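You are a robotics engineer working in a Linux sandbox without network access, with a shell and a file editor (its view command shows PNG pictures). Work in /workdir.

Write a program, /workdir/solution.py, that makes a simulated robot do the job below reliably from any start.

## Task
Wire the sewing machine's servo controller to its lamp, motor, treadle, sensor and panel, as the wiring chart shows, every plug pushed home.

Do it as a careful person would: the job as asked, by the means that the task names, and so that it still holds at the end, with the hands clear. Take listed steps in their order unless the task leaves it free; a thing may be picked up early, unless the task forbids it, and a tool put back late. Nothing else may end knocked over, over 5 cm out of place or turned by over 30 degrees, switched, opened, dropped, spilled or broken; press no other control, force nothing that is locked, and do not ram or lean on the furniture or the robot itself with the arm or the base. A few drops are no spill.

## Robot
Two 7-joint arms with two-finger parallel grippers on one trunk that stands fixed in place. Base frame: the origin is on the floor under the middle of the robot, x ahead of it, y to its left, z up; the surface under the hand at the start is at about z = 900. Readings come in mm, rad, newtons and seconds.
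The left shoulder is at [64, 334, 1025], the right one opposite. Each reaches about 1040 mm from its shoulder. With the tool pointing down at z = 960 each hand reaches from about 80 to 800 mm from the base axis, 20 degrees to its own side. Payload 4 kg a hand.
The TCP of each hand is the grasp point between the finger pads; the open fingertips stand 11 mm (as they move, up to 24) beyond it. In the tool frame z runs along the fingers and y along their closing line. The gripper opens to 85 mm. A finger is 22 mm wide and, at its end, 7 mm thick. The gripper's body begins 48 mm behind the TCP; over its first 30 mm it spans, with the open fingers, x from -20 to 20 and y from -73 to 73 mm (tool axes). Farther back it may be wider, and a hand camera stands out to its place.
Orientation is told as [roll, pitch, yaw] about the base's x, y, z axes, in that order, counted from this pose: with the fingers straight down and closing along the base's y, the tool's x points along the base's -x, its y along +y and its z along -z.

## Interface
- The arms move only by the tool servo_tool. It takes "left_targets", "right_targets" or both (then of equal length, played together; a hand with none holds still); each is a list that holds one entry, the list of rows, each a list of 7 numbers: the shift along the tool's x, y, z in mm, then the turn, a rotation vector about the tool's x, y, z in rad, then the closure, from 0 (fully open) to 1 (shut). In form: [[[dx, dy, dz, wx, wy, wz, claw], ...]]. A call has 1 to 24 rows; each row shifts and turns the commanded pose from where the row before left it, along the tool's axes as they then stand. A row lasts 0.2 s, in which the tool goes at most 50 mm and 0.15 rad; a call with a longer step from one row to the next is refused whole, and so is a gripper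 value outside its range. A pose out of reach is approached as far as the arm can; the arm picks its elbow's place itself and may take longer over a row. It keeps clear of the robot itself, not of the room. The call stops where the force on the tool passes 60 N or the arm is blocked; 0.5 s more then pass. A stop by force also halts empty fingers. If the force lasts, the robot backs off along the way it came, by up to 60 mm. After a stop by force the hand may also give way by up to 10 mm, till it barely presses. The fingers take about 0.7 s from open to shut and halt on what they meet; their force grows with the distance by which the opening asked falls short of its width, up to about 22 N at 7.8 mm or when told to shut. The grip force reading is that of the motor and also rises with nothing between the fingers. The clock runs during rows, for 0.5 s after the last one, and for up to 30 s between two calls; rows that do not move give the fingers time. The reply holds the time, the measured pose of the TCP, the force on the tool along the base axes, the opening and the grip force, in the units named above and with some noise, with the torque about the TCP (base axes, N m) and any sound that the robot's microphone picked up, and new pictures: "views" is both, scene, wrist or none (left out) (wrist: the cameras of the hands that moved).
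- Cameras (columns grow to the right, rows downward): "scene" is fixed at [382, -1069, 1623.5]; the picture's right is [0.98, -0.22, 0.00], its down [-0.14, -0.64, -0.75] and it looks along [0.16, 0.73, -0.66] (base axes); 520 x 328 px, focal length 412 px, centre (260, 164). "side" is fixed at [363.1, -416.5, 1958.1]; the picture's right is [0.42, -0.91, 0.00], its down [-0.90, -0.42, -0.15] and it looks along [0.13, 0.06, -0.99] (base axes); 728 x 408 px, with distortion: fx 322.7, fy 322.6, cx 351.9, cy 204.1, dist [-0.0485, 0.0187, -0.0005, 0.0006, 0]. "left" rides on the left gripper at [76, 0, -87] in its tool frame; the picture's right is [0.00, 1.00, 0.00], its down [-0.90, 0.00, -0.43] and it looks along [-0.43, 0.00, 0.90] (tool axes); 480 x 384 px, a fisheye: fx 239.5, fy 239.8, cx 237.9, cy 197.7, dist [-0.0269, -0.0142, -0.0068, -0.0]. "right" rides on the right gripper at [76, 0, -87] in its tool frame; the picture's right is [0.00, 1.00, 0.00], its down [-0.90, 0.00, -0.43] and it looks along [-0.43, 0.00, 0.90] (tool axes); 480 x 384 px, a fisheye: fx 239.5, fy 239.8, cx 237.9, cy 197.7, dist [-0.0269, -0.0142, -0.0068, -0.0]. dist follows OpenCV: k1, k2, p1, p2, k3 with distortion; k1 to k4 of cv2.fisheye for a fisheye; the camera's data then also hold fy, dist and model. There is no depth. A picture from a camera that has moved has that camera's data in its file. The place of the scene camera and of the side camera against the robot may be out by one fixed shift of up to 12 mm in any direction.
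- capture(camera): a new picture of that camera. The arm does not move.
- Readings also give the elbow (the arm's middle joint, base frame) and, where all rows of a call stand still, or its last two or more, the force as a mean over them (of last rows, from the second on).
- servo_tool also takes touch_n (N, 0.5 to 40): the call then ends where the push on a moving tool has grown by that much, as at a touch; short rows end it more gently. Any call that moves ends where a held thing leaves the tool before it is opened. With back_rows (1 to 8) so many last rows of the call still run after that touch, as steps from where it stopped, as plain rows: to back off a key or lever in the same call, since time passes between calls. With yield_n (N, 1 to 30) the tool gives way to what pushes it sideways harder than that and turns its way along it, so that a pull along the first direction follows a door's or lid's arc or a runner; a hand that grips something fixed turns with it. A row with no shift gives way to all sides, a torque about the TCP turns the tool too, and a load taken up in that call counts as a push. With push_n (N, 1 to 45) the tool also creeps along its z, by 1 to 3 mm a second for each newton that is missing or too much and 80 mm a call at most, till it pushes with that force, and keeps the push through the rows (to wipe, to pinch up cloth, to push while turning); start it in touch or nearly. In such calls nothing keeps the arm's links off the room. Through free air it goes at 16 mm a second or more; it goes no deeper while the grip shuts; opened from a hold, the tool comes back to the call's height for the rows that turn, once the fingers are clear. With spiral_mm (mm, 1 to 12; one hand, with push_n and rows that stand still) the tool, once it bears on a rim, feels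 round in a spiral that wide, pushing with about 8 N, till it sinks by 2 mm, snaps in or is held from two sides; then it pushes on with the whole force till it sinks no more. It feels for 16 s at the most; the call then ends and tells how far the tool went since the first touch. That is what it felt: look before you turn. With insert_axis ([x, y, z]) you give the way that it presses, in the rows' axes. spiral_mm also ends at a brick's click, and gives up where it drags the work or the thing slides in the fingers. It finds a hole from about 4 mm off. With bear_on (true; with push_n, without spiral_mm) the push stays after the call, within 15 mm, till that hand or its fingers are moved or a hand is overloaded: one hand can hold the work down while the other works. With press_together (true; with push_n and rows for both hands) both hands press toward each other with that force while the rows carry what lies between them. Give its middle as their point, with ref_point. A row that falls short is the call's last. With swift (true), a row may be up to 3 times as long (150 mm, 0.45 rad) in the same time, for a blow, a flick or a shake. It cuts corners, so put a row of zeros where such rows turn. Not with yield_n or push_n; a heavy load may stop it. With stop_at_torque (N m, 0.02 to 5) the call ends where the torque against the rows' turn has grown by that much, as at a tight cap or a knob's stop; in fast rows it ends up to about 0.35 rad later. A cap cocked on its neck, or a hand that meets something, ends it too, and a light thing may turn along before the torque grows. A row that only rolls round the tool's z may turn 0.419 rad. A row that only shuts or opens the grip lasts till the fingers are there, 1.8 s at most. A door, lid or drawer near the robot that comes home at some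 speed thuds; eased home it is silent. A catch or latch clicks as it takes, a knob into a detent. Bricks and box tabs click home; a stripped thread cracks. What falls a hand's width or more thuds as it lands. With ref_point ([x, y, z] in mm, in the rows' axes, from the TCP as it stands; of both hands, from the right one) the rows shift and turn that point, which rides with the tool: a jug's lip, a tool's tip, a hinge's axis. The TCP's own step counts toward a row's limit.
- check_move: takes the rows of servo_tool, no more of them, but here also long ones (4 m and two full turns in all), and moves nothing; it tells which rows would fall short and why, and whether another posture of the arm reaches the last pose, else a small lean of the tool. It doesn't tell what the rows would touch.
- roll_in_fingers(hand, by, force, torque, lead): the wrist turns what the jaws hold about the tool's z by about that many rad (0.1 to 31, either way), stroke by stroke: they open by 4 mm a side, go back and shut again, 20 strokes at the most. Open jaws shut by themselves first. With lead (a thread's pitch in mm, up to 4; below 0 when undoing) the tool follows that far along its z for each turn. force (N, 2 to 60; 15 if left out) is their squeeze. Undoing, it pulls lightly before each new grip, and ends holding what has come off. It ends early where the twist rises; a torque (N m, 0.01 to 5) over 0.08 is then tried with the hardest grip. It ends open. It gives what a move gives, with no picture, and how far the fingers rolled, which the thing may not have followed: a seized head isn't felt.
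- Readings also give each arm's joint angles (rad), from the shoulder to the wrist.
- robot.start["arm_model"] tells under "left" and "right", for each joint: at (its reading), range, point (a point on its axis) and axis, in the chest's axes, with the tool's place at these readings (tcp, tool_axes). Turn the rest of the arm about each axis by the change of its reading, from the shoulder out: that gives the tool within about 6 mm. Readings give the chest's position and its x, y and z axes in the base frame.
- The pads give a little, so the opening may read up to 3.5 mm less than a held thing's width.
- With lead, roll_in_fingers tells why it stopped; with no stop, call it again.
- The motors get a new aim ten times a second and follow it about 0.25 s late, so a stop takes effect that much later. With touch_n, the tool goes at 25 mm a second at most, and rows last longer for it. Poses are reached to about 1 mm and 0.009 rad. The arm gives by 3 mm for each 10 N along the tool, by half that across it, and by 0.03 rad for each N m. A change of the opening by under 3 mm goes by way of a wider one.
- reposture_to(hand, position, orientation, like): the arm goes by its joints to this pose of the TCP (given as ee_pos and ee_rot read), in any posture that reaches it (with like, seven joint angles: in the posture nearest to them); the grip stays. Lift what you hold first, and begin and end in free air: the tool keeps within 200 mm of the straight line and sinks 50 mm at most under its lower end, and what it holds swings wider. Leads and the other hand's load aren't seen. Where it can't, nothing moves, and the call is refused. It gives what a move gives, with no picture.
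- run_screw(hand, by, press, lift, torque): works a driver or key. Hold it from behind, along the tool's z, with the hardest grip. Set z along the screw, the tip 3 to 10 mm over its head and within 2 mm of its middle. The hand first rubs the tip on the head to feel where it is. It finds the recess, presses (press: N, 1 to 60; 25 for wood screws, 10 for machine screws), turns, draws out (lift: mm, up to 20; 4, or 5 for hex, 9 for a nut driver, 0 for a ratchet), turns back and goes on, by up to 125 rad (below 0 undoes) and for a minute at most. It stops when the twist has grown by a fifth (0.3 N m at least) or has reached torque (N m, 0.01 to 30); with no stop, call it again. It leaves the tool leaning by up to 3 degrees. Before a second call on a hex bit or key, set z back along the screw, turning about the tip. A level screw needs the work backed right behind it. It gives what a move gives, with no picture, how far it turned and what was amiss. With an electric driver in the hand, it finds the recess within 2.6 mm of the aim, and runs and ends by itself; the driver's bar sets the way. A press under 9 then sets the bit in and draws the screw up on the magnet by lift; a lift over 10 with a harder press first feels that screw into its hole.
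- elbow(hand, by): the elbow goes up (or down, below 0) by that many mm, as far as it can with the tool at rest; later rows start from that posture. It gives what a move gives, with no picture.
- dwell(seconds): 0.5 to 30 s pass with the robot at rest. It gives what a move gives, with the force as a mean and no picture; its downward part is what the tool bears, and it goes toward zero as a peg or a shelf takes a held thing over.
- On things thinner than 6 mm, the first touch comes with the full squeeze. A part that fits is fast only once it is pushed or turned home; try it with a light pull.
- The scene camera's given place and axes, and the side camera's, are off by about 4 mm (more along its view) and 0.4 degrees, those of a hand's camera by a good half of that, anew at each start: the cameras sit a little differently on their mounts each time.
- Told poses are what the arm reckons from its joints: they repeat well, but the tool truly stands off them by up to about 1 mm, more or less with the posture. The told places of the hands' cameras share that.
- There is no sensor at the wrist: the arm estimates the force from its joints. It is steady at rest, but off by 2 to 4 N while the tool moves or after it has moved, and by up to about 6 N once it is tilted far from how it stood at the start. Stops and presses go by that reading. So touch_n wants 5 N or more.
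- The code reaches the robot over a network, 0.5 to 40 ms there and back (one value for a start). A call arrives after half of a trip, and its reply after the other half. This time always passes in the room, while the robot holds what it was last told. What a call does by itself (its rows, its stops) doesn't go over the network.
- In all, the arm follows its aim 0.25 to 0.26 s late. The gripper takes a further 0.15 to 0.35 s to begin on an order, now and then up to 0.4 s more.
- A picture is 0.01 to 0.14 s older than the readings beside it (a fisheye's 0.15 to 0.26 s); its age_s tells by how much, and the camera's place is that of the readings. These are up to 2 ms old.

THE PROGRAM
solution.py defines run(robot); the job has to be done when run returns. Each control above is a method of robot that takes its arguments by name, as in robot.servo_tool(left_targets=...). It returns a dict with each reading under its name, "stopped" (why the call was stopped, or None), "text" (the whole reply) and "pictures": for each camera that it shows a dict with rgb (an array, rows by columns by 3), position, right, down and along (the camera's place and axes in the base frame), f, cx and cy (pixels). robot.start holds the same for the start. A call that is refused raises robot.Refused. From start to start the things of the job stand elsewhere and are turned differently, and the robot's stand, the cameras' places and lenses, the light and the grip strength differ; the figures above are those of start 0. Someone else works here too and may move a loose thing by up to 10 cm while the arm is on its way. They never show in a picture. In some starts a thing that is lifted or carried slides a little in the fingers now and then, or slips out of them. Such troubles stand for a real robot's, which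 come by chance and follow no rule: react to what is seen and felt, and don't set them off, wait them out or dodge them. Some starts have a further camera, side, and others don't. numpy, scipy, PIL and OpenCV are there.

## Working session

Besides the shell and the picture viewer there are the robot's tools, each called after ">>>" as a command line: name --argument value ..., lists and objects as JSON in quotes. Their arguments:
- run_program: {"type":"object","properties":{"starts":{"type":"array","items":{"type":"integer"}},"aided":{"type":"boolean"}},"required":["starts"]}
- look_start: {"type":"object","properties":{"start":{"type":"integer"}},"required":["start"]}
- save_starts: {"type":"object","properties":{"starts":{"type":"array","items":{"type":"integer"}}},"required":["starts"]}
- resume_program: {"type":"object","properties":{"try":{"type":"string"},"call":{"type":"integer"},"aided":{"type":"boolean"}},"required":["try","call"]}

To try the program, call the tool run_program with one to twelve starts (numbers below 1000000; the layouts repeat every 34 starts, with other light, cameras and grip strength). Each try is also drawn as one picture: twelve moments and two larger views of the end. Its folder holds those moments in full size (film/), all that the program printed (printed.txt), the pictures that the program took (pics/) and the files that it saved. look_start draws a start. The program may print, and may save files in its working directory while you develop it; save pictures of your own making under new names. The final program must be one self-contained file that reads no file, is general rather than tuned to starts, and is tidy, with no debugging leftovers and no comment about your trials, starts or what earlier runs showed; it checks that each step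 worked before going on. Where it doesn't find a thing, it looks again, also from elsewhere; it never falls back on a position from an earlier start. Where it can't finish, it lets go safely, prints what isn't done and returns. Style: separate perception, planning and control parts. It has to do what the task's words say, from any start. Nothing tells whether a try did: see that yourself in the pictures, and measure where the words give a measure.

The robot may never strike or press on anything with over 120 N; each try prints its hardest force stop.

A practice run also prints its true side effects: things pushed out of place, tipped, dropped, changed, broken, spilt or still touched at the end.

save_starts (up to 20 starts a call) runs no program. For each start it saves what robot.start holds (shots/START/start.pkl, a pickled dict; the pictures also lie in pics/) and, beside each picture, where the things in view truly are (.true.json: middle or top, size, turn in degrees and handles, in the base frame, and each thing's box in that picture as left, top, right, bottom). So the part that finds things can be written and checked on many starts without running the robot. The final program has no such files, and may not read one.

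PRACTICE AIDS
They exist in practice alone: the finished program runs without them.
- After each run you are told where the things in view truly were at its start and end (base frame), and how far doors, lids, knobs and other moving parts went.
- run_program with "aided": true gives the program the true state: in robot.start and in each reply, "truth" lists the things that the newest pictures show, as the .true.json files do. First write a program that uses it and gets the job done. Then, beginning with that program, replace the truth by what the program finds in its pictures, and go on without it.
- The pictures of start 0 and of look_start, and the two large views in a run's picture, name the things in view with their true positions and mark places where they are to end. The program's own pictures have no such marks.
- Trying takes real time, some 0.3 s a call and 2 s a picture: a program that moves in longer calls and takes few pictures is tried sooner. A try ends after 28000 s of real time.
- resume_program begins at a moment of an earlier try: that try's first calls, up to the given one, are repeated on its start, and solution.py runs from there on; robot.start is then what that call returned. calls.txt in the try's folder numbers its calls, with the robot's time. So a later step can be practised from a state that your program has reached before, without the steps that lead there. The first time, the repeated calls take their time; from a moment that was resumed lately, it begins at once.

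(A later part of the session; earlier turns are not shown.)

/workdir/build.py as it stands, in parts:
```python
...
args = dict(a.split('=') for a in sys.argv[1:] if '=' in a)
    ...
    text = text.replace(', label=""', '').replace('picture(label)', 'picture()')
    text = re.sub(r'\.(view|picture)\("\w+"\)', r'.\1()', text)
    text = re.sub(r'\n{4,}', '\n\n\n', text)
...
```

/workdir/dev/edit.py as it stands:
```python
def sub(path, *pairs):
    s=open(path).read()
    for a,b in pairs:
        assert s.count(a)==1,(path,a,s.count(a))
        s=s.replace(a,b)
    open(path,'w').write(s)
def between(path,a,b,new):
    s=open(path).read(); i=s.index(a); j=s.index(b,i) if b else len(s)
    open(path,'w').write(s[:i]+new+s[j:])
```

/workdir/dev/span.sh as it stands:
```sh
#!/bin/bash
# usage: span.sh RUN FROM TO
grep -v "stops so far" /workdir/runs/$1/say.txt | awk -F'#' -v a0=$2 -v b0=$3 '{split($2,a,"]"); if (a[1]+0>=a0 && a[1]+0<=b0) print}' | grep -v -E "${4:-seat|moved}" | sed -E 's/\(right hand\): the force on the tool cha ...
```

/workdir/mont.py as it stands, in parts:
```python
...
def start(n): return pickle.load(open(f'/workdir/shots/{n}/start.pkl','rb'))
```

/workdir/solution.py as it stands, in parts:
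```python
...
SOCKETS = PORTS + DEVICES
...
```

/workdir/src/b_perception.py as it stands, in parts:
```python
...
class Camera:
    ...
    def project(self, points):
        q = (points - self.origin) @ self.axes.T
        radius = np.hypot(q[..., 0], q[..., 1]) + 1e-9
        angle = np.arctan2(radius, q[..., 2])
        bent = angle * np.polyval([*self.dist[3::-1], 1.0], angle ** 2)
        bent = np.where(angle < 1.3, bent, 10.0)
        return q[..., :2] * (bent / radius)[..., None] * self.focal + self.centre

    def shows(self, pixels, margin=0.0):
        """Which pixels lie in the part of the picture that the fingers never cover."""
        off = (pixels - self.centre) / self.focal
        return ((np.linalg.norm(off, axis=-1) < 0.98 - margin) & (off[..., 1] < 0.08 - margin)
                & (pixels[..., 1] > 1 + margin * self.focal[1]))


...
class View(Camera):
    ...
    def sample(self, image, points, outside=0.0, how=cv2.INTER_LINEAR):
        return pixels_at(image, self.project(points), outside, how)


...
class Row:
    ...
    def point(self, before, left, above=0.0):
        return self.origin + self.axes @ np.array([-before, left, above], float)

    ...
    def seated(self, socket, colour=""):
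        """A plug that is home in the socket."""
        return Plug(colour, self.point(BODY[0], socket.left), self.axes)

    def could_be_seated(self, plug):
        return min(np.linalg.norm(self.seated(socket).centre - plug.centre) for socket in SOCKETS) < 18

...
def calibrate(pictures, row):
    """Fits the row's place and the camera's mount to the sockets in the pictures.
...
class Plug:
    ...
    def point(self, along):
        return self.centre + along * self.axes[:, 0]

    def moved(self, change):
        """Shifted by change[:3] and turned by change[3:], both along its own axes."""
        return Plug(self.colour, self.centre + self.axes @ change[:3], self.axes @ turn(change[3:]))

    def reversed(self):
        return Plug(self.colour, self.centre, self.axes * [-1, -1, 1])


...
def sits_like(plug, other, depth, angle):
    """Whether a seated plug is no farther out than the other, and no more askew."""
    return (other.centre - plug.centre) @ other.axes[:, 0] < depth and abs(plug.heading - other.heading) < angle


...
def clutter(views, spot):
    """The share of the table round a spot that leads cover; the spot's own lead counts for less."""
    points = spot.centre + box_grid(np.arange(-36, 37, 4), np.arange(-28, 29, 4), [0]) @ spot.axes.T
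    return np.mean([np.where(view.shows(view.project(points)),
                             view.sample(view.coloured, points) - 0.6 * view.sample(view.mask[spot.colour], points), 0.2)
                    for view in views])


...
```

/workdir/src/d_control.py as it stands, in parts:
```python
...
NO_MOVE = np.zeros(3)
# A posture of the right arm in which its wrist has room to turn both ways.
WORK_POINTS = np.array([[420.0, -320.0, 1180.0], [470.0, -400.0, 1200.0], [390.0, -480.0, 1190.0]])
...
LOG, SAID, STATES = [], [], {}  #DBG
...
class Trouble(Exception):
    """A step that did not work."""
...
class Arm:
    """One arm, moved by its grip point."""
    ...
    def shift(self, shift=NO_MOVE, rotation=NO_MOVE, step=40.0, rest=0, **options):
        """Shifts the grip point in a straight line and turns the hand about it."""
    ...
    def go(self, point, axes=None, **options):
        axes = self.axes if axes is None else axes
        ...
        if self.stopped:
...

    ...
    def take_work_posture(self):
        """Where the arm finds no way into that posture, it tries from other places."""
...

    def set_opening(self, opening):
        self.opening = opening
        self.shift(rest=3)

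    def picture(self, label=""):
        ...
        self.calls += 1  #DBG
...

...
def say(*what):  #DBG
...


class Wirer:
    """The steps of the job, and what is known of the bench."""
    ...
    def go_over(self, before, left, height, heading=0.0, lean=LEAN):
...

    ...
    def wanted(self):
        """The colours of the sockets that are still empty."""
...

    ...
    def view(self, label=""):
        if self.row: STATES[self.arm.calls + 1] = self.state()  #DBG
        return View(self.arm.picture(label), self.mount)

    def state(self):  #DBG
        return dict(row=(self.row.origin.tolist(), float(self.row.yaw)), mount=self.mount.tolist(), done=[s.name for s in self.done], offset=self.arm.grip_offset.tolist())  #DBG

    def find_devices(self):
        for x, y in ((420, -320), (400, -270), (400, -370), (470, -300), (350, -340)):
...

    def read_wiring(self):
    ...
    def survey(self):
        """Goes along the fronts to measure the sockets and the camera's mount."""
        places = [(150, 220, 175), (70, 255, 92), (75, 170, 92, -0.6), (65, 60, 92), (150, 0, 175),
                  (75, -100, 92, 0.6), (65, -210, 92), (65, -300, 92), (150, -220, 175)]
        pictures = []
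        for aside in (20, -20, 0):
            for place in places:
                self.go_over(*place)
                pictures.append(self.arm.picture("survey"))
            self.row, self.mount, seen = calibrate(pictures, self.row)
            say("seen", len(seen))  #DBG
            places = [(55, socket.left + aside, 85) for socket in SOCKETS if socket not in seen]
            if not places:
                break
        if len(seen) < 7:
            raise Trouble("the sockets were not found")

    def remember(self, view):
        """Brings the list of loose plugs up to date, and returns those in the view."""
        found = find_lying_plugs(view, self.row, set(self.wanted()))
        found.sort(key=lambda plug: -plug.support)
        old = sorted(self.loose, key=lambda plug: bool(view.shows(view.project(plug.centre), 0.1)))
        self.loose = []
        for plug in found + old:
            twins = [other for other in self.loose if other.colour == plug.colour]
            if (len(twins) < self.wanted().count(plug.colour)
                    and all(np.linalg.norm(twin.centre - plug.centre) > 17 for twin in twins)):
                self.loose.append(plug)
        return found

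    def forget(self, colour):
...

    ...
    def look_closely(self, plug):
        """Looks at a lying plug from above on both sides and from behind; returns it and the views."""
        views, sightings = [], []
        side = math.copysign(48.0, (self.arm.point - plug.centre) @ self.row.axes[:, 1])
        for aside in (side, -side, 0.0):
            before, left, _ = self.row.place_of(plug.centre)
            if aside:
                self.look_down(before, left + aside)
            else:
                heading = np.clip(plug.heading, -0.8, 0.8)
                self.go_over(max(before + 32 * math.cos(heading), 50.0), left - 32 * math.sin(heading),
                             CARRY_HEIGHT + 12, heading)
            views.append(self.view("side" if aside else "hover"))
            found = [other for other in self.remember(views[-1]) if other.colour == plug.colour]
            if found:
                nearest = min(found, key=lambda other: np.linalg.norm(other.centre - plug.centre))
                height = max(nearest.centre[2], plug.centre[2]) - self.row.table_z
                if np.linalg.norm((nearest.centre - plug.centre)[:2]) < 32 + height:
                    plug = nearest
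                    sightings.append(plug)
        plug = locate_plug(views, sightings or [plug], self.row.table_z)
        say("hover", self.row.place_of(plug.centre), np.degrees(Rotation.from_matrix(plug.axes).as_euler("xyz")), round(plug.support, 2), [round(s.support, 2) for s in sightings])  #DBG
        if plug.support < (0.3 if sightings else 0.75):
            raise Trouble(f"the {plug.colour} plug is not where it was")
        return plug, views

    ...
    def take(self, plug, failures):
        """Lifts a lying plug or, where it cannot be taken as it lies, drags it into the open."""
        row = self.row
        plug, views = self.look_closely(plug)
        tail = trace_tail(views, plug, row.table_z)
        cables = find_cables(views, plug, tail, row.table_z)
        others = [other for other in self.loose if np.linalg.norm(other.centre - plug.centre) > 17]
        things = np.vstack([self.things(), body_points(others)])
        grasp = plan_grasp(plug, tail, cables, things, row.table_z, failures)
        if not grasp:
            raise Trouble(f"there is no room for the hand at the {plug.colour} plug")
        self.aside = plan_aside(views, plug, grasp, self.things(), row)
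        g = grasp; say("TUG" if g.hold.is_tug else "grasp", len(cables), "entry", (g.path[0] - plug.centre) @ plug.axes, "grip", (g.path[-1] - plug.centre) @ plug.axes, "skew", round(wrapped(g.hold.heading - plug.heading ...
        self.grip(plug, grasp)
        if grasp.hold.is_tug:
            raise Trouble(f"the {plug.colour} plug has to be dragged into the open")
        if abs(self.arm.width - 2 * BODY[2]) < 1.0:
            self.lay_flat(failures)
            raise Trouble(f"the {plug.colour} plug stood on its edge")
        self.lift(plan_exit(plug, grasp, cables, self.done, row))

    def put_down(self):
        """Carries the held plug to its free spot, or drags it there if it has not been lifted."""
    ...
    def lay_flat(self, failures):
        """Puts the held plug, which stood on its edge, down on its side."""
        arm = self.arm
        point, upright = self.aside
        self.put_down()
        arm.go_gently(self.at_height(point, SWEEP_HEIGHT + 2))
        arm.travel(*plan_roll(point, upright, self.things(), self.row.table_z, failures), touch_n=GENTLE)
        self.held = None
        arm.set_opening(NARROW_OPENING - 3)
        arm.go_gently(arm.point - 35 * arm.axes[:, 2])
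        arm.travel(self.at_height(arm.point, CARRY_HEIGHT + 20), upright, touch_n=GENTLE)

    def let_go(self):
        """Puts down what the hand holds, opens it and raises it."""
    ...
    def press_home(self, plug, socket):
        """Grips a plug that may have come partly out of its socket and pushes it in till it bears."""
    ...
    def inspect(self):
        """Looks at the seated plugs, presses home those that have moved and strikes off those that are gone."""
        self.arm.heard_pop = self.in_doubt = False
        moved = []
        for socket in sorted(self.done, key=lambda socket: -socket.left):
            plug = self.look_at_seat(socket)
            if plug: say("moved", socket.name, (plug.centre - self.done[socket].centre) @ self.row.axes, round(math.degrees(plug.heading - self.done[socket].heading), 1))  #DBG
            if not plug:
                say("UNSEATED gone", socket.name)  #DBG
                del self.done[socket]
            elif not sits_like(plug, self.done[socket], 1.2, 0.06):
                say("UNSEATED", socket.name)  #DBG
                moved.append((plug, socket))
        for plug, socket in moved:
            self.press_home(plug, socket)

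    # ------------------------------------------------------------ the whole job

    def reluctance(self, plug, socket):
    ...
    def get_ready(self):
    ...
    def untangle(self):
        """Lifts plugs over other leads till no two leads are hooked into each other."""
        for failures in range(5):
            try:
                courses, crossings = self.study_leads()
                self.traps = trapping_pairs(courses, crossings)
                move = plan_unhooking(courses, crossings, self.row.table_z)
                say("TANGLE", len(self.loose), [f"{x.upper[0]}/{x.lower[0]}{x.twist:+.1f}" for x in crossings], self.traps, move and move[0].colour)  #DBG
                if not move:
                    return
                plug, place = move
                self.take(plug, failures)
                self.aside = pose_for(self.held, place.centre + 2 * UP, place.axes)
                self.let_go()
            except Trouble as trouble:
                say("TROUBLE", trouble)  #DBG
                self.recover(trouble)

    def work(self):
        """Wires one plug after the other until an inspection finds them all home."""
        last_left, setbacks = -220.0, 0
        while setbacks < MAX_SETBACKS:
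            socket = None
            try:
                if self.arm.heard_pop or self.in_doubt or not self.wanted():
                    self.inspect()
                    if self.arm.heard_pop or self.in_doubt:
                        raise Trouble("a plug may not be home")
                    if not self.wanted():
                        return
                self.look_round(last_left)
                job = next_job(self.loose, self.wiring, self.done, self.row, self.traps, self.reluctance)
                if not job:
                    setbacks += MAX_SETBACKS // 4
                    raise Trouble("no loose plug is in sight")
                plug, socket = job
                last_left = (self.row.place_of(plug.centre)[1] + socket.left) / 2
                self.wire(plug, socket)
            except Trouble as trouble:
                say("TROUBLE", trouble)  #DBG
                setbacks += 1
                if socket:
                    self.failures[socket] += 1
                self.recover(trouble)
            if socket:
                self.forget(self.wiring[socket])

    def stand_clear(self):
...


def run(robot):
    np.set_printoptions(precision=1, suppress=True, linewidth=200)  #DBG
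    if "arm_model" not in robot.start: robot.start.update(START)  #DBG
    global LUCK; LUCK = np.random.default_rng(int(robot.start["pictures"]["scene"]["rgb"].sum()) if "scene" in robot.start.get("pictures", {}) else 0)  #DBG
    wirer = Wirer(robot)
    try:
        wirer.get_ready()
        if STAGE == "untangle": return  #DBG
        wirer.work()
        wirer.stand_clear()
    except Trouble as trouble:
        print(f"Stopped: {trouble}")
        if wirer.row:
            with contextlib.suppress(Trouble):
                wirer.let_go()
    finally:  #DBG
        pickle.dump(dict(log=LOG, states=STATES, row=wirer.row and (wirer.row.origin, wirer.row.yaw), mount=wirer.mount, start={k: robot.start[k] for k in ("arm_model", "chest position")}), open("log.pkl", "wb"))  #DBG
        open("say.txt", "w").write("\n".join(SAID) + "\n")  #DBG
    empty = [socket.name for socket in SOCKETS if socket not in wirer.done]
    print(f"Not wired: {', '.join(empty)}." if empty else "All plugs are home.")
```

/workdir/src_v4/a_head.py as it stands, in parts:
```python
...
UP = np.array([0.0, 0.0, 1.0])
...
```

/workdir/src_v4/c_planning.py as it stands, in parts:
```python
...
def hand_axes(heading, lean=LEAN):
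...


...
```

View /workdir/runs/018_start67/film.png

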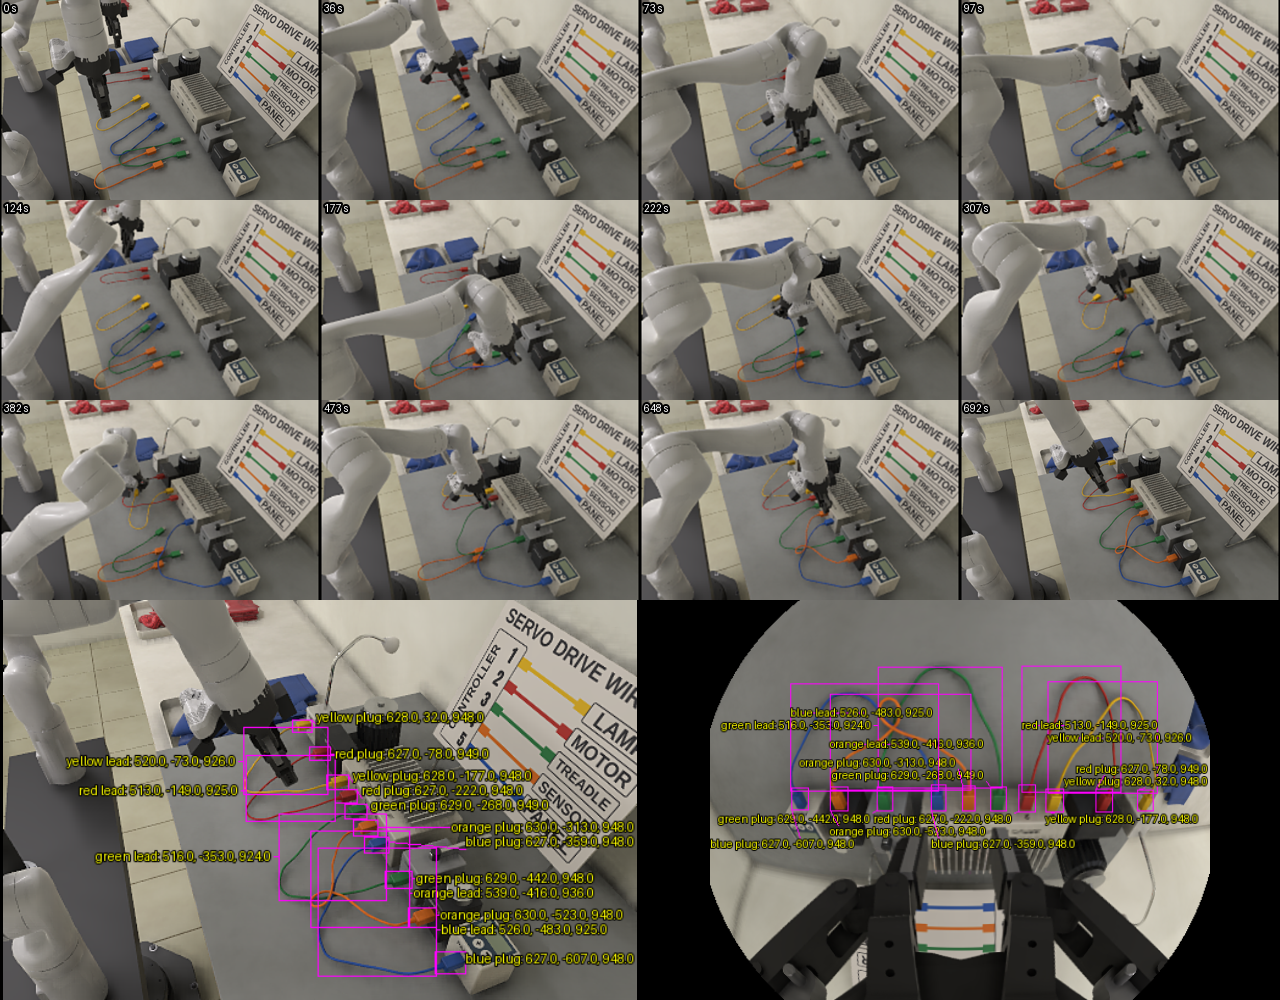

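```bash
cd /workdir && python - <<'E'
import re,glob,collections,numpy as np
D=collections.defaultdict(list); A=collections.defaultdict(list)
for f in sorted(glob.glob('runs/01[78]_*/say.txt')):
    for l in open(f):
        m=re.search(r'moved (.*?) \[(.*?)\] (\S+)',l)
        if m: D[m[1]].append([*map(float,m[2].split()),float(m[3])])
        m=re.search(r'seat (.*?) \[(.*?)\] \[(.*?)\] (\S+)',l)
        if m: A[m[1]].append([*map(float,m[2].split()),float(m[4])])
np.set_printoptions(precision=1,suppress=True,linewidth=200)
for k in D:
    d=np.array(D[k]); a=np.array(A[k]); print(k,'mean',d.mean(0),'sd',d.std(0),'min',d[:,0].min(),'max',d[:,0].max(),'| abs',a.mean(0),a.std(0),a[:,0].min())
E
dev/span.sh 018_start67 90 110;  dev/span.sh 018_start64 34 44; dev/span.sh 018_start65 57 64; dev/span.sh 018_start66 39 48
```

```text
lamp mean [-0.4  0.5  0.   0.1] sd [0.9 0.8 0.1 0.4] min -2.6 max 0.9 | abs [-0.8  0.3 -0.   1. ] [0.9 0.7 0.1 0. ] -3.2
motor mean [-0.5  0.2 -0.   0. ] sd [0.6 0.8 0.1 1.2] min -2.8 max 0.5 | abs [-0.8  0.5  0.2  1. ] [0.6 0.5 0.  0. ] -2.9
port 1 mean [-0.1 -0.1  0.  -0. ] sd [0.7 0.7 0.1 0.2] min -1.4 max 1.1 | abs [-0.9  0.2 -0.   1. ] [0.6 0.5 0.1 0. ] -2.2
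port 2 mean [ 0.  -0.  -0.  -0.6] sd [0.5 0.5 0.1 0.5] min -0.8 max 1.2 | abs [-0.8  0.3 -0.   1. ] [0.4 0.4 0.1 0. ] -1.7
port 3 mean [-0.3 -0.5  0.   0.7] sd [1.2 0.7 0.1 1.6] min -3.9 max 1.3 | abs [-1.  -0.1 -0.1  1. ] [0.9 0.6 0.1 0. ] -4.7
port 4 mean [-0.  -0.3  0.   0.1] sd [0.4 0.5 0.1 0.3] min -1.0 max 0.7 | abs [-1.   0.1  0.   1. ] [0.4 0.4 0.1 0. ] -1.7
port 5 mean [-0.1 -0.3  0.   0.3] sd [0.5 0.4 0.1 0.5] min -1.0 max 1.0 | abs [-0.8  0.  -0.   1. ] [0.4 0.4 0.1 0. ] -1.6
treadle mean [-0.4  0.1 -0.  -0.4] sd [0.5 0.7 0.1 0.7] min -1.4 max 0.7 | abs [-0.7  0.3 -0.   1. ] [0.4 0.5 0.1 0. ] -1.7
sensor mean [-0.4 -0.2 -0.  -0.1] sd [0.6 0.6 0.  0.3] min -1.6 max 0.5 | abs [-0.7  0.4  0.2  1. ] [0.6 0.5 0.  0. ] -1.6
panel mean [-0.4  0.2 -0.  -1.1] sd [0.5 0.7 0.1 1.2] min -1.2 max 0.8 | abs [-0.6  0.5 -0.   1. ] [0.5 0.6 0.1 0.1] -1.7
[488 #90] JOB orange sensor [168.4 -166.7] 5
[496 #93] hover [150.6 -140.5 -39.3] [-0.4 0.2 -3.8] 1.0 [0.85, 0.87, 1.0]
[496 #93] TUG 4379 entry [-65. -0. 0.6] grip [-65. -0. 0.6] skew 0.0 exit [90] merit -1.5
[503 #93] shut 0.7 [1. -1.8 0. ] [0.1 -1. 0.8]
[503 #93] TROUBLE the fingers missed the orange plug
[509 #94] JOB orange port 4 [150.2 -141.9] -6
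[514 #97] hover [167.7 -166.6 -39.8] [-0. -0.4 6.9] 1.0 [0.9, 0.96, 1.0]
[514 #97] grasp 4060 entry [-43.1 -12.4 4.3] grip [-3. -0. 4.] skew 0.3 exit [49] merit 1.5
[523 #98] shut 19.1 [0.3 -2.7 1.3] [0.3 -0.1 0.5]
[529 #99] grip 19.1 [-1.7 0.6 -0.6] [0. 2.1 -0.7] 0.96
[541 #100] grip 19.1 [-0.1 -0.6 0.4] [-0.2 -1.3 0.8] 0.97
[541 #100] socket [-0. -0.1 -0.2] 0.98
[543 #100] ready [-3. -0.3 -0.2]
[547 #100] push 10.1/4 2.1/9* 0.6/13 0.6/17 [-17.3 1.4 1.5] [-0.6 0.4 0.3] 
[555 #102] JOB orange sensor [149.1 -140.2] -5
[562 #105] hover [150. -140.7 -39.7] [-0. -0.2 -4.9] 0.97 [0.99, 0.98, 1.0]
[562 #105] grasp 1905 entry [-2.9 20. 16. ] grip [-3. -0. 3.9] skew 0.0 sweeps exit [38] merit 2.7
[571 #105] STOP c434 stopped in row 2 touch [490.2 -409.1 922.4] [-1.4 -2.4 2. ] 26.7
[571 #105] TROUBLE stopped in row 2 touch 
[576 #106] JOB orange sensor [156. -154.9] -37
[584 #109] hover [156.4 -155.6 -39.5] [0.1 -0.3 -37.3] 0.98 [1.0, 0.96, 0.98]
[584 #109] grasp 1979 entry [-2.9 32. 15.9] grip [-3. 0. 3.7] skew 0.0 sweeps exit [36] merit 2.2
[596 #110] shut 19.1 [0.4 -1.8 1.9] [-0.1 0. 0.4]
[161 #34] JOB blue panel [73.3 -59.9] -11
[168 #37] hover [72.8 -58.4 -39.6] [-0.6 0.1 -9.6] 1.0 [0.88, 1.0, 1.0]
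[168 #37] grasp 3979 entry [1.9 3.3 3.9] grip [-3. -0. 1.] skew 0.6 exit [] merit 0.8
[177 #38] shut 19.2 [2.5 -2.5 16.5] [1.5 -0.8 6.1]
[180 #39] grip 19.2 [9.8 0.3 -2.9] [0.2 -5.2 0.7] 0.99
[180 #39] TROUBLE the blue plug has slid in the fingers
[188 #39] STOP c146 stopped in row 12 touch [467. -305.8 914.8] [0.7 -0.2 0.3] 19.2
[188 #39] TROUBLE in put_down stopped in row 12 touch 
[194 #41] JOB blue panel [97.3 -34.7] 27
[202 #44] hover [97.5 -35.2 -39.6] [0.5 -0.1 24.9] 1.0 [1.0, 1.0, 1.0]
[202 #44] grasp 5034 entry [-27. 0. 3.8] grip [-3. 0. 3.8] skew 0.0 exit [8] merit 4.0
[308 #57] hover [83.5 -5.4 -39.6] [-0.4 0.2 55.9] 1.0 [0.97, 0.97, 0.98]
[308 #57] grasp 5050 entry [-3.1 -24.1 15.8] grip [-3. -0. 3.8] skew 0.0 sweeps exit [38] merit 2.5
[319 #58] shut 19.2 [0. -0.5 3.1] [0.3 -0.4 -0.2]
[324 #59] grip 19.2 [-10.2 -0.4 -0.4] [0. 0.1 0.2] 0.97
[324 #59] TROUBLE the blue plug has slid in the fingers
[342 #61] JOB blue port 5 [141.9 -3. ] 31
[349 #64] hover [142.3 -2.3 -39.1] [-0.4 0.5 31.2] 0.99 [0.98, 0.94, 0.97]
[349 #64] grasp 1469 entry [-3.1 -0.1 16. ] grip [-3. -0. 0.7] skew 0.0 sweeps exit [] merit 3.5
[187 #39] JOB orange port 4 [182.5 -105. ] 30
[193 #42] hover [183. -104.8 -39.6] [-0.4 0. 29.7] 1.0 [0.97, 1.0, 1.0]
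[193 #42] grasp 721 entry [-39. -0. 3.7] grip [-3. -0. 3.8] skew 0.0 exit [56] merit 3.6
[203 #43] shut 2.8 [0. 1.4 -1.9] [-0.4 0.1 0.6]
[203 #43] TROUBLE the fingers did not shut on the orange plug's sides alone
[212 #45] JOB orange port 4 [144.5 -113.7] 57
[223 #48] hover [145.9 -114.1 -39.1] [-0.6 -0. 57.2] 0.97 [0.95, 1.0, 0.97]
[223 #48] grasp 877 entry [3. -0. 3.5] grip [-3. -0. 0.7] skew 0.0 exit [] merit 4.4
```

```bash
cd /workdir && export PYTHONPATH=/workdir/dev:$PYTHONPATH && grep -h " seen " runs/01[3-8]_*/say.txt | awk '{print $NF}' | sort | uniq -c; grep -h "socket None" runs/01[3-8]_*/say.txt | wc -l; grep -h "\] socket " runs/01[3-8]_*/say.txt | wc -l; cat > /tmp/e4.py <<'E'
from edit import *
D='/workdir/src/d_control.py'
sub(D,
('''            try:
                self.put_down()
            except Trouble as trouble:
                print(trouble)
                say("TROUBLE in put_down", trouble)  #DBG
''','''            with contextlib.suppress(Trouble):
                self.put_down()
'''),
('''        views, sightings = [], []
''','''        views, sightings = [], []
        twins = [other for other in self.loose if other.colour == plug.colour and other.distance_to(plug) > 17]
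'''),
('''            found = [other for other in self.remember(views[-1]) if other.colour == plug.colour]
            if found:
                nearest = min(found, key=lambda other: np.linalg.norm(other.centre - plug.centre))
''','''            found = [other for other in self.remember(views[-1])
                     if other.colour == plug.colour and all(other.distance_to(twin) > 12 for twin in twins)]
            if found:
                nearest = min(found, key=plug.distance_to)
'''),
('''            if (len(twins) < self.wanted().count(plug.colour)
                    and all(np.linalg.norm(twin.centre - plug.centre) > 17 for twin in twins)):
''','''            if len(twins) < self.wanted().count(plug.colour) and all(plug.distance_to(twin) > 17 for twin in twins):
'''),
('''if np.linalg.norm(other.centre - plug.centre) > 17]
        things''','''if other.distance_to(plug) > 17]
        things'''),
('''        moved = []
        for socket in sorted(self.done''','''        moved, filled = [], len(self.done)
        for socket in sorted(self.done'''),
('''            self.press_home(plug, socket)
''','''            self.press_home(plug, socket)
        if len(self.done) < filled or self.arm.heard_pop or self.in_doubt:
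            raise Trouble("a plug is not home")
'''),
('''                    if self.arm.heard_pop or self.in_doubt:
                        raise Trouble("a plug may not be home")
''',''))
sub('/workdir/src/b_perception.py',
('''    def moved(self, change):''','''    def distance_to(self, other):
        return np.linalg.norm(self.centre - other.centre)

    def moved(self, change):'''),
('min(np.linalg.norm(self.seated(socket).centre - plug.centre) for socket in SOCKETS) < 18','min(plug.distance_to(self.seated(socket)) for socket in SOCKETS) < 18'))
sub('/workdir/build.py',(r'''r'\.(view|picture)\("\w+"\)',''',r'''r'\.(view|picture)\("\w+"( if aside else "\w+")?\)','''))
E
python /tmp/e4.py && python build.py final && grep -n -E "DBG|say\(|label|LOG|pickle|DROPS|NAIVE|RESUME|STAGE|print\(" solution.py; awk 'length>120' solution.py; python - <<'E'
import ast,re,collections,builtins
src=open('/workdir/solution.py').read(); t=ast.parse(src)
words=collections.Counter(re.findall(r'[A-Za-z_]\w*',src))
defs=[n.name for n in ast.walk(t) if isinstance(n,(ast.FunctionDef,ast.ClassDef))]+[x.id for n in t.body if isinstance(n,ast.Assign) for tt in n.targets for x in ast.walk(tt) if isinstance(x,ast.Name)]
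print('unused',[d for d in defs if words[d]<2])
stored={n.id for n in ast.walk(t) if isinstance(n,ast.Name) and not isinstance(n.ctx,ast.Load)}|set(defs)|{a.arg for a in ast.walk(t) if isinstance(a,ast.arg)}|{(a.asname or a.name) for a in ast.walk(t) if isinstance(a,ast.alias)}|{h.name for h in ast.walk(t) if isinstance(h,ast.ExceptHandler)}
print('undefined',{n.id for n in ast.walk(t) if isinstance(n,ast.Name) and n.id not in stored and not hasattr(builtins,n.id)})
for f in ast.walk(t):
    if isinstance(f,ast.FunctionDef):
        L={n.id for n in ast.walk(f) if isinstance(n,ast.Name) and isinstance(n.ctx,ast.Load)}
        S={n.id for n in ast.walk(f) if isinstance(n,ast.Name) and isinstance(n.ctx,ast.Store)}|{a.arg for a in f.args.args}
        if S-L-{'_','self'}: print(f.name,S-L-{'_','self'})
E
sed -n '/^class Wirer/,$p' solution.py | sed -n '/def get_ready/,$p'
```

```text
     53 10
6
508
1590 lines
1585:        print(f"Stopped: {trouble}")
1590:    print(f"Not wired: {', '.join(empty)}." if empty else "All plugs are home.")
                             view.sample(view.coloured, points) - 0.6 * view.sample(view.mask[spot.colour], points), 0.2)
unused ['run']
undefined set()
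    def get_ready(self):
        Arm(self.robot, "left").go(np.array([360.0, 330.0, 1210.0]), hand_axes(0.5, 0.0))
        self.arm.take_work_posture()
        self.find_devices()
        self.read_wiring()
        self.survey()
        self.untangle()

    def recover(self, trouble):
        self.let_go()
        if isinstance(trouble, OutOfReach):
            self.arm.shift((WORK_POINTS[0, 2] - self.arm.point[2]) * UP)
            self.arm.go(WORK_POINTS[0], hand_axes(0.0))
            self.arm.take_work_posture()

    def untangle(self):
        """Lifts plugs over other leads till no two leads are hooked into each other."""
        for failures in range(5):
            try:
                courses, crossings = self.study_leads()
                self.traps = trapping_pairs(courses, crossings)
                move = plan_unhooking(courses, crossings, self.row.table_z)
                if not move:
                    return
                plug, place = move
                self.take(plug, failures)
                self.aside = pose_for(self.held, place.centre + 2 * UP, place.axes)
                self.let_go()
            except Trouble as trouble:
                self.recover(trouble)

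    def work(self):
        """Wires one plug after the other until an inspection finds them all home."""
        last_left, setbacks = -220.0, 0
        while setbacks < MAX_SETBACKS:
            socket = None
            try:
                if self.arm.heard_pop or self.in_doubt or not self.wanted():
                    self.inspect()
                    if not self.wanted():
                        return
                self.look_round(last_left)
                job = next_job(self.loose, self.wiring, self.done, self.row, self.traps, self.reluctance)
                if not job:
                    setbacks += MAX_SETBACKS // 4
                    raise Trouble("no loose plug is in sight")
                plug, socket = job
                last_left = (self.row.place_of(plug.centre)[1] + socket.left) / 2
                self.wire(plug, socket)
            except Trouble as trouble:
                setbacks += 1
                if socket:
                    self.failures[socket] += 1
                self.recover(trouble)
            if socket:
                self.forget(self.wiring[socket])

    def stand_clear(self):
        self.let_go()
        self.go_over(170, -60, 240)


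def run(robot):
    wirer = Wirer(robot)
    try:
        wirer.get_ready()
        wirer.work()
        wirer.stand_clear()
    except Trouble as trouble:
        print(f"Stopped: {trouble}")
        if wirer.row:
            with contextlib.suppress(Trouble):
                wirer.let_go()
    empty = [socket.name for socket in SOCKETS if socket not in wirer.done]
    print(f"Not wired: {', '.join(empty)}." if empty else "All plugs are home.")
```

```bash
cd /workdir && export PYTHONPATH=/workdir/dev:$PYTHONPATH && cat > /tmp/e5.py <<'E'
from edit import *
D='/workdir/src/d_control.py'
between(D,'        pictures = []\n        for aside in (20, -20, 0):','    def remember(self, view):','''        pictures = []
        for before, aside in ((55, 20), (55, -20), (75, 0), (90, 40), (90, -40)):
            for place in places:
                self.go_over(*place)
                pictures.append(self.arm.picture("survey"))
            self.row, self.mount, seen = calibrate(pictures, self.row)
            say("seen", len(seen))  #DBG
            places = [(before, socket.left + aside, 85) for socket in SOCKETS if socket not in seen]
            if not places:
                return
        raise Trouble("not all sockets were found")

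''')
between(D,'    def get_ready(self):','    def untangle(self):','''    def get_ready(self, tries=3):
        """Moves the left arm out of the way, finds the sockets and reads the chart."""
        Arm(self.robot, "left").go(LEFT_REST, hand_axes(0.5, 0.0))
        self.arm.take_work_posture()
        for tries_left in reversed(range(tries)):
            try:
                self.find_devices()
                self.read_wiring()
                return self.survey()
            except Trouble:
                if not tries_left:
                    raise
                self.arm.regain_posture()

    def recover(self, trouble):
        say("TROUBLE", trouble)  #DBG
        self.let_go()
        if isinstance(trouble, OutOfReach):
            self.arm.regain_posture()

''')
between(D,'    def stand_clear(self):',None,'''    def stand_clear(self):
        if self.row:
            self.let_go()
            self.go_over(170, -60, 240)


def run(robot):
    np.set_printoptions(precision=1, suppress=True, linewidth=200)  #DBG
    global LUCK; LUCK = np.random.default_rng(int(robot.start["pictures"]["scene"]["rgb"].sum()))  #DBG
    wirer = Wirer(robot)
    try:
        wirer.get_ready()
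        wirer.untangle()
        wirer.work()
        print("All plugs are home.")
    except Trouble as trouble:
        empty = [socket.name for socket in SOCKETS if socket not in wirer.done]
        print(f"Stopped: {trouble}.", f"Not wired: {', '.join(empty)}." if empty else "Not every plug is surely home.")
    finally:  #DBG
        pickle.dump(dict(log=LOG, row=wirer.row and (wirer.row.origin, wirer.row.yaw), mount=wirer.mount), open("log.pkl", "wb"))  #DBG
        open("say.txt", "w").write("\\n".join(SAID) + "\\n")  #DBG
    with contextlib.suppress(Trouble):
        wirer.stand_clear()
''')
sub(D,
('''                say("TROUBLE", trouble)  #DBG
                self.recover(trouble)
''','''                self.recover(trouble)
'''),
('''                say("TROUBLE", trouble)  #DBG
                setbacks += 1''','''                setbacks += 1'''),
('''                self.forget(self.wiring[socket])
''','''                self.forget(self.wiring[socket])
        raise Trouble("too many steps failed")
'''),
('''    def set_opening(self, opening):''','''    def regain_posture(self):
        self.shift((WORK_POINTS[0, 2] - self.point[2]) * UP)
        self.go(WORK_POINTS[0], hand_axes(0.0))
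        self.take_work_posture()

    def set_opening(self, opening):'''),
('# A posture of the right arm','LEFT_REST = np.array([360.0, 330.0, 1210.0])\n# A posture of the right arm'),
('sits_like(plug, self.done[socket], 1.2, 0.06)','sits_like(plug, self.done[socket], 1.5, 0.06)'),
('''        if self.row: STATES[self.arm.calls + 1] = self.state()  #DBG
''',''),
('''    def state(self):  #DBG
        return dict(row=(self.row.origin.tolist(), float(self.row.yaw)), mount=self.mount.tolist(), done=[s.name for s in self.done], offset=self.arm.grip_offset.tolist())  #DBG

''',''))
sub('/workdir/src/b_perception.py',
('''    return np.mean([np.where(view.shows(view.project(points)),
                             view.sample(view.coloured, points) - 0.6 * view.sample(view.mask[spot.colour], points), 0.2)
                    for view in views])
''','''    covers = [view.sample(view.coloured - 0.6 * view.mask[spot.colour], points) for view in views]
    return np.where([view.shows(view.project(points)) for view in views], covers, 0.2).mean()
'''))
E
python /tmp/e5.py && rm -rf src_v4 && cp -r src src_v4 && python build.py drops=0.2
```

```text
1649 lines
```

>>> run_program --starts '[39,41,46,47,48,50]' --aided true

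```text
start 39: the program ran to its end; ended at 628 s after 523 calls; force stops 0; side effects: none; picture: runs/019_start39/film.png
truly, at the start (base frame, mm): yellow lead middle [329.0, -100.0, 903.0]; yellow plug middle [452.0, -84.0, 908.0], turned -97.0 degrees; yellow plug middle [446.0, -143.0, 908.0], turned -97.0 degrees; red lead middle [351.0, 9.0, 903.0]; red plug middle [475.0, 24.0, 908.0], turned -97.0 degrees; red plug middle [467.0, -36.0, 908.0], turned -97.0 degrees; green lead middle [310.0, -340.0, 903.0]; green plug middle [436.0, -345.0, 908.0], turned -106.0 degrees; green plug middle [420.0, -403.0, 908.0], turned -106.0 degrees; orange lead middle [329.0, -561.0, 903.0]; orange plug middle [423.0, -476.0, 908.0], turned -62.0 degrees; orange plug middle [452.0, -529.0, 908.0], turned -62.0 degrees; blue lead middle [352.0, -258.0, 903.0]; blue plug middle [471.0, -220.0, 908.0], turned -86.0 degrees; blue plug middle [474.0, -280.0, 908.0], turned -86.0 degrees
truly, at the end (base frame, mm): yellow lead middle [420.0, -74.0, 925.0]; yellow plug middle [528.0, 32.0, 948.0], turned -90.0 degrees; yellow plug middle [527.0, -178.0, 948.0], turned -90.0 degrees; red lead middle [414.0, -154.0, 924.0]; red plug middle [528.0, -77.0, 948.0], turned -90.0 degrees; red plug middle [527.0, -222.0, 948.0], turned -91.0 degrees; green lead middle [416.0, -351.0, 923.0]; green plug middle [529.0, -267.0, 948.0], turned -90.0 degrees; green plug middle [529.0, -443.0, 948.0], turned -91.0 degrees; orange lead middle [420.0, -419.0, 924.0]; orange plug middle [530.0, -313.0, 948.0], turned -89.0 degrees; orange plug middle [530.0, -523.0, 948.0], turned -90.0 degrees; blue lead middle [427.0, -485.0, 926.0]; blue plug middle [527.0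, -358.0, 948.0], turned -90.0 degrees; blue plug middle [527.0, -606.0, 948.0], turned -94.0 degrees
All plugs are home.

start 41: the program ran to its end; ended at 544 s after 436 calls; force stops 0; side effects: none; picture: runs/019_start41/film.png
truly, at the start (base frame, mm): yellow lead middle [438.0, -121.0, 903.0]; yellow plug middle [562.0, -138.0, 908.0], turned -112.0 degrees; yellow plug middle [539.0, -194.0, 908.0], turned -112.0 degrees; red lead middle [433.0, 37.0, 903.0]; red plug middle [551.0, 77.0, 908.0], turned -85.0 degrees; red plug middle [556.0, 17.0, 908.0], turned -85.0 degrees; green lead middle [477.0, -371.0, 903.0]; green plug middle [601.0, -338.0, 908.0], turned -92.0 degrees; green plug middle [598.0, -398.0, 908.0], turned -92.0 degrees; orange lead middle [442.0, -555.0, 903.0]; orange plug middle [532.0, -466.0, 908.0], turned -59.0 degrees; orange plug middle [563.0, -518.0, 908.0], turned -59.0 degrees; blue lead middle [398.0, -258.0, 903.0]; blue plug middle [522.0, -265.0, 908.0], turned -107.0 degrees; blue plug middle [504.0, -322.0, 908.0], turned -107.0 degrees; cone of thread middle [100.0, -620.0, 908.0], turned -90.0 degrees
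truly, at the end (base frame, mm): yellow lead middle [521.0, -82.0, 926.0]; yellow plug middle [627.0, 33.0, 948.0], turned -91.0 degrees; yellow plug middle [627.0, -177.0, 948.0], turned -91.0 degrees; red lead middle [518.0, -129.0, 928.0]; red plug middle [627.0, -77.0, 949.0], turned -90.0 degrees; red plug middle [627.0, -222.0, 948.0], turned -91.0 degrees; green lead middle [516.0, -357.0, 924.0]; green plug middle [629.0, -267.0, 948.0], turned -91.0 degrees; green plug middle [629.0, -443.0, 948.0], turned -90.0 degrees; orange lead middle [520.0, -420.0, 925.0]; orange plug middle [630.0, -313.0, 948.0], turned -89.0 degrees; orange plug middle [630.0, -523.0, 948.0], turned -90.0 degrees; blue lead middle [527.0, -479.0, 927.0]; blue plug middle [627.0, -358.0, 948.0], turned -90.0 degrees; blue plug middle [627.0, -607.0, 948.0], turned -92.0 degrees
All plugs are home.

start 46: the program ran to its end; ended at 703 s after 564 calls; force stops 0; side effects: none; picture: runs/019_start46/film.png
truly, at the start (base frame, mm): yellow lead middle [454.0, -139.0, 903.0]; yellow plug middle [576.0, -164.0, 908.0], turned -116.0 degrees; yellow plug middle [550.0, -218.0, 908.0], turned -116.0 degrees; red lead middle [443.0, 4.0, 903.0]; red plug middle [566.0, 21.0, 908.0], turned -96.0 degrees; red plug middle [560.0, -39.0, 908.0], turned -96.0 degrees; green lead middle [461.0, -478.0, 903.0]; green plug middle [566.0, -408.0, 908.0], turned -68.0 degrees; green plug middle [586.0, -463.0, 908.0], turned -76.0 degrees; orange lead middle [413.0, -572.0, 903.0]; orange plug middle [525.0, -563.0, 908.0], turned -107.0 degrees; orange plug middle [540.0, -627.0, 908.0], turned -108.0 degrees; blue lead middle [426.0, -333.0, 903.0]; blue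 plug middle [536.0, -274.0, 908.0], turned -76.0 degrees; blue plug middle [550.0, -332.0, 908.0], turned -76.0 degrees
truly, at the end (base frame, mm): yellow lead middle [521.0, -126.0, 924.0]; yellow plug middle [628.0, -18.0, 948.0], turned -89.0 degrees; yellow plug middle [627.0, -228.0, 948.0], turned -90.0 degrees; red lead middle [513.0, -200.0, 926.0]; red plug middle [627.0, -127.0, 949.0], turned -90.0 degrees; red plug middle [627.0, -273.0, 948.0], turned -91.0 degrees; green lead middle [539.0, -429.0, 930.0]; green plug middle [629.0, -318.0, 948.0], turned -89.0 degrees; green plug middle [629.0, -493.0, 948.0], turned -91.0 degrees; orange lead middle [521.0, -470.0, 923.0]; orange plug middle [630.0, -363.0, 948.0], turned -90.0 degrees; orange plug middle [630.0, -573.0, 948.0], turned -90.0 degrees; blue lead middle [527.0, -527.0, 926.0]; blue plug middle [627.0, -408.0, 949.0], turned -90.0 degrees; blue plug middle [627.0, -657.0, 948.0], turned -91.0 degrees
All plugs are home.

start 47: the program ran to its end; ended at 636 s after 519 calls; force stops 0; side effects: none; picture: runs/019_start47/film.png
truly, at the start (base frame, mm): yellow lead middle [432.0, -241.0, 903.0]; yellow plug middle [513.0, -146.0, 908.0], turned -54.0 degrees; yellow plug middle [548.0, -195.0, 908.0], turned -54.0 degrees; red lead middle [432.0, 22.0, 903.0]; red plug middle [557.0, 15.0, 908.0], turned -107.0 degrees; red plug middle [539.0, -43.0, 908.0], turned -107.0 degrees; green lead middle [437.0, -481.0, 909.0]; green plug middle [558.0, -451.0, 908.0], turned -89.0 degrees; green plug middle [559.0, -511.0, 908.0], turned -89.0 degrees; orange lead middle [322.0, -468.0, 903.0]; orange plug middle [446.0, -444.0, 908.0], turned -93.0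 degrees; orange plug middle [443.0, -504.0, 908.0], turned -93.0 degrees; blue lead middle [438.0, -437.0, 903.0]; blue plug middle [530.0, -352.0, 908.0], turned -61.0 degrees; blue plug middle [559.0, -404.0, 908.0], turned -61.0 degrees; cone of thread middle [100.0, -670.0, 908.0], turned -90.0 degrees
truly, at the end (base frame, mm): yellow lead middle [520.0, -124.0, 925.0]; yellow plug middle [628.0, -18.0, 948.0], turned -89.0 degrees; yellow plug middle [628.0, -227.0, 948.0], turned -90.0 degrees; red lead middle [513.0, -201.0, 925.0]; red plug middle [627.0, -127.0, 949.0], turned -90.0 degrees; red plug middle [627.0, -273.0, 948.0], turned -90.0 degrees; green lead middle [529.0, -440.0, 927.0]; green plug middle [629.0, -318.0, 948.0], turned -89.0 degrees; green plug middle [629.0, -493.0, 948.0], turned -90.0 degrees; orange lead middle [524.0, -486.0, 925.0]; orange plug middle [629.0, -363.0, 948.0], turned -89.0 degrees; orange plug middle [630.0, -573.0, 948.0], turned -90.0 degrees; blue lead middle [533.0, -513.0, 928.0]; blue plug middle [627.0, -408.0, 948.0], turned -89.0 degrees; blue plug middle [627.0, -657.0, 948.0], turned -92.0 degrees
All plugs are home.

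start 48: the program ran to its end; ended at 625 s after 507 calls; force stops 0; side effects: none; picture: runs/019_start48/film.png
truly, at the start (base frame, mm): yellow lead middle [340.0, -159.0, 905.0]; yellow plug middle [462.0, -138.0, 908.0], turned -93.0 degrees; yellow plug middle [460.0, -194.0, 908.0], turned -92.0 degrees; red lead middle [378.0, -90.0, 903.0]; red plug middle [468.0, -3.0, 908.0], turned -59.0 degrees; red plug middle [497.0, -55.0, 908.0], turned -62.0 degrees; green lead middle [327.0, -490.0, 903.0]; green plug middle [428.0, -414.0, 908.0], turned -67.0 degrees; green plug middle [451.0, -469.0, 908.0], turned -67.0 degrees; orange lead middle [325.0, -577.0, 903.0]; orange plug middle [445.0, -536.0, 908.0], turned -85.0 degrees; orange plug middle [451.0, -595.0, 908.0], turned -85.0 degrees; blue lead middle [347.0, -359.0, 903.0]; blue plug middle [441.0, -277.0, 908.0], turned -63.0 degrees; blue plug middle [468.0, -330.0, 908.0], turned -63.0 degrees; cone of thread middle [50.0, -670.0, 908.0], turned -90.0 degrees
truly, at the end (base frame, mm): yellow lead middle [472.0, -137.0, 927.0]; yellow plug middle [577.0, -18.0, 948.0], turned -90.0 degrees; yellow plug middle [577.0, -227.0, 948.0], turned -90.0 degrees; red lead middle [466.0, -184.0, 927.0]; red plug middle [577.0, -127.0, 949.0], turned -90.0 degrees; red plug middle [577.0, -272.0, 948.0], turned -91.0 degrees; green lead middle [466.0, -407.0, 925.0]; green plug middle [579.0, -318.0, 948.0], turned -90.0 degrees; green plug middle [579.0, -493.0, 948.0], turned -90.0 degrees; orange lead middle [470.0, -467.0, 925.0]; orange plug middle [579.0, -363.0, 948.0], turned -90.0 degrees; orange plug middle [580.0, -572.0, 948.0], turned -90.0 degrees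; blue lead middle [476.0, -532.0, 928.0]; blue plug middle [577.0, -408.0, 948.0], turned -90.0 degrees; blue plug middle [577.0, -657.0, 949.0], turned -91.0 degrees
All plugs are home.

start 50: the program ran to its end; ended at 531 s after 414 calls; force stops 0; side effects: none; picture: runs/019_start50/film.png
truly, at the start (base frame, mm): yellow lead middle [401.0, -186.0, 904.0]; yellow plug middle [507.0, -120.0, 908.0], turned -73.0 degrees; yellow plug middle [525.0, -178.0, 908.0], turned -74.0 degrees; red lead middle [397.0, 37.0, 903.0]; red plug middle [520.0, 59.0, 908.0], turned -94.0 degrees; red plug middle [515.0, -1.0, 908.0], turned -94.0 degrees; green lead middle [399.0, -394.0, 903.0]; green plug middle [513.0, -338.0, 908.0], turned -78.0 degrees; green plug middle [525.0, -397.0, 908.0], turned -78.0 degrees; orange lead middle [391.0, -523.0, 903.0]; orange plug middle [517.0, -529.0, 908.0], turned -107.0 degrees; orange plug middle [500.0, -587.0, 908.0], turned -107.0 degrees; blue lead middle [430.0, -221.0, 903.0]; blue plug middle [556.0, -231.0, 908.0], turned -109.0 degrees; blue plug middle [532.0, -287.0, 908.0], turned -102.0 degrees; cone of thread middle [100.0, -620.0, 908.0], turned -90.0 degrees
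truly, at the end (base frame, mm): yellow lead middle [520.0, -72.0, 925.0]; yellow plug middle [628.0, 33.0, 948.0], turned -90.0 degrees; yellow plug middle [628.0, -177.0, 948.0], turned -90.0 degrees; red lead middle [513.0, -150.0, 924.0]; red plug middle [627.0, -78.0, 948.0], turned -89.0 degrees; red plug middle [627.0, -222.0, 948.0], turned -90.0 degrees; green lead middle [516.0, -355.0, 924.0]; green plug middle [629.0, -268.0, 948.0], turned -90.0 degrees; green plug middle [629.0, -443.0, 948.0], turned -90.0 degrees; orange lead middle [526.0, -430.0, 927.0]; orange plug middle [630.0, -313.0, 948.0], turned -90.0 degrees; orange plug middle [630.0, -522.0, 948.0], turned -90.0 degrees; blue lead middle [528.0, -478.0, 924.0]; blue plug middle [627.0, -358.0, 948.0], turned -90.0 degrees; blue plug middle [627.0, -608.0, 948.0], turned -90.0 degrees
All plugs are home.
```

```bash
cd /workdir && export PYTHONPATH=/workdir/dev:$PYTHONPATH && python dev/brief.py 700 019_start{39,41,46,47,48,50}; dev/span.sh 019_start39 0 300 "^$" | grep -E "panel" | tail -8; dev/span.sh 019_start39 0 300 | tail -5
```

```text
== 019_start39 | #18 gD | #25 g3 DROP | #30 g3 | #37 oD | #44 o4 DROP | #49 o4 | #57 bD | #65 b5 slid@70 | #72 b5 | #79 y1 | #86 r2 | #93 rD | #100 yD OUT(motor)@109 nosnap
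== 019_start41 | #18 gD | #25 g3 | #32 yD | #39 y1 | #46 oD | #53 o4 | #60 bD | #68 b5 | #76 r2 | #84 rD OUT(treadle)@98 nosnap
== 019_start46 | #18 gD | #25 g3 | #32 o4 DROP | #37 oD DROP | #42 y1 | #49 yD DROP | #54 yD | #61 o4 | #68 oD | #75 bD DROP | #81 bD | #89 b5 DROP | #95 b5 the right arm: stopped in row 12 (right hand): the h | #99 r2 | #107 rD | #115 b5
== 019_start47 | #21 g3 | #28 gD | #35 oD | #43 bD | #50 b5 | #57 o4 touch@60 | #61 o4 touch@64 | #65 y1 DROP | #70 yD | #77 y1 | #84 r2 | #92 rD DROP | #98 rD | #105 o4 OUT(3)@117 nosnap
== 019_start48 | #20 gD | #27 g3 nosnap | #35 o4 | #42 oD | #49 bD | #57 b5 | #64 y1 | #71 yD DROP | #76 yD | #83 r2 | #91 rD DROP | #96 rD OUT(panel)@112 nosnap
== 019_start50 | #20 gD | #27 g3 | #34 o4 | #41 oD | #48 bD | #56 b5 | #64 y1 | #71 r2 | #78 rD | #85 yD
[294 #57] JOB blue panel [68.9 -12. ] 5
[346 #64] seat panel [0.1 1. 0. ] [-0. -0.3 -1.6] 1.0
[598 #117] seat panel [-1.2 1.8 -0. ] [0.4 -0.2 -4.3] 1.0
[598 #117] moved panel [-1.4 0.8 -0. ] -2.8
[574 #106] ready [-2.6 0.5 0.5]
[578 #106] push 7.0/4 4.1/11 0.1/9* 0.1/13 0.1/18 [-17.7 -4.7 2.5] [-0.1 0.2 -0.2] 
[587 #109] UNSEATED motor
[611 #117] shut 19.2 [-1.1 -0.6 0.1] [0.5 -0.6 -0.3]
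[616 #117] push 2.8/6 2.8/10 2.7/13 2.6/18 2.5/22 2.5/26 [-26.4 -4.7 3.7] [-2.5 0.7 0.4] NOSNAP
```

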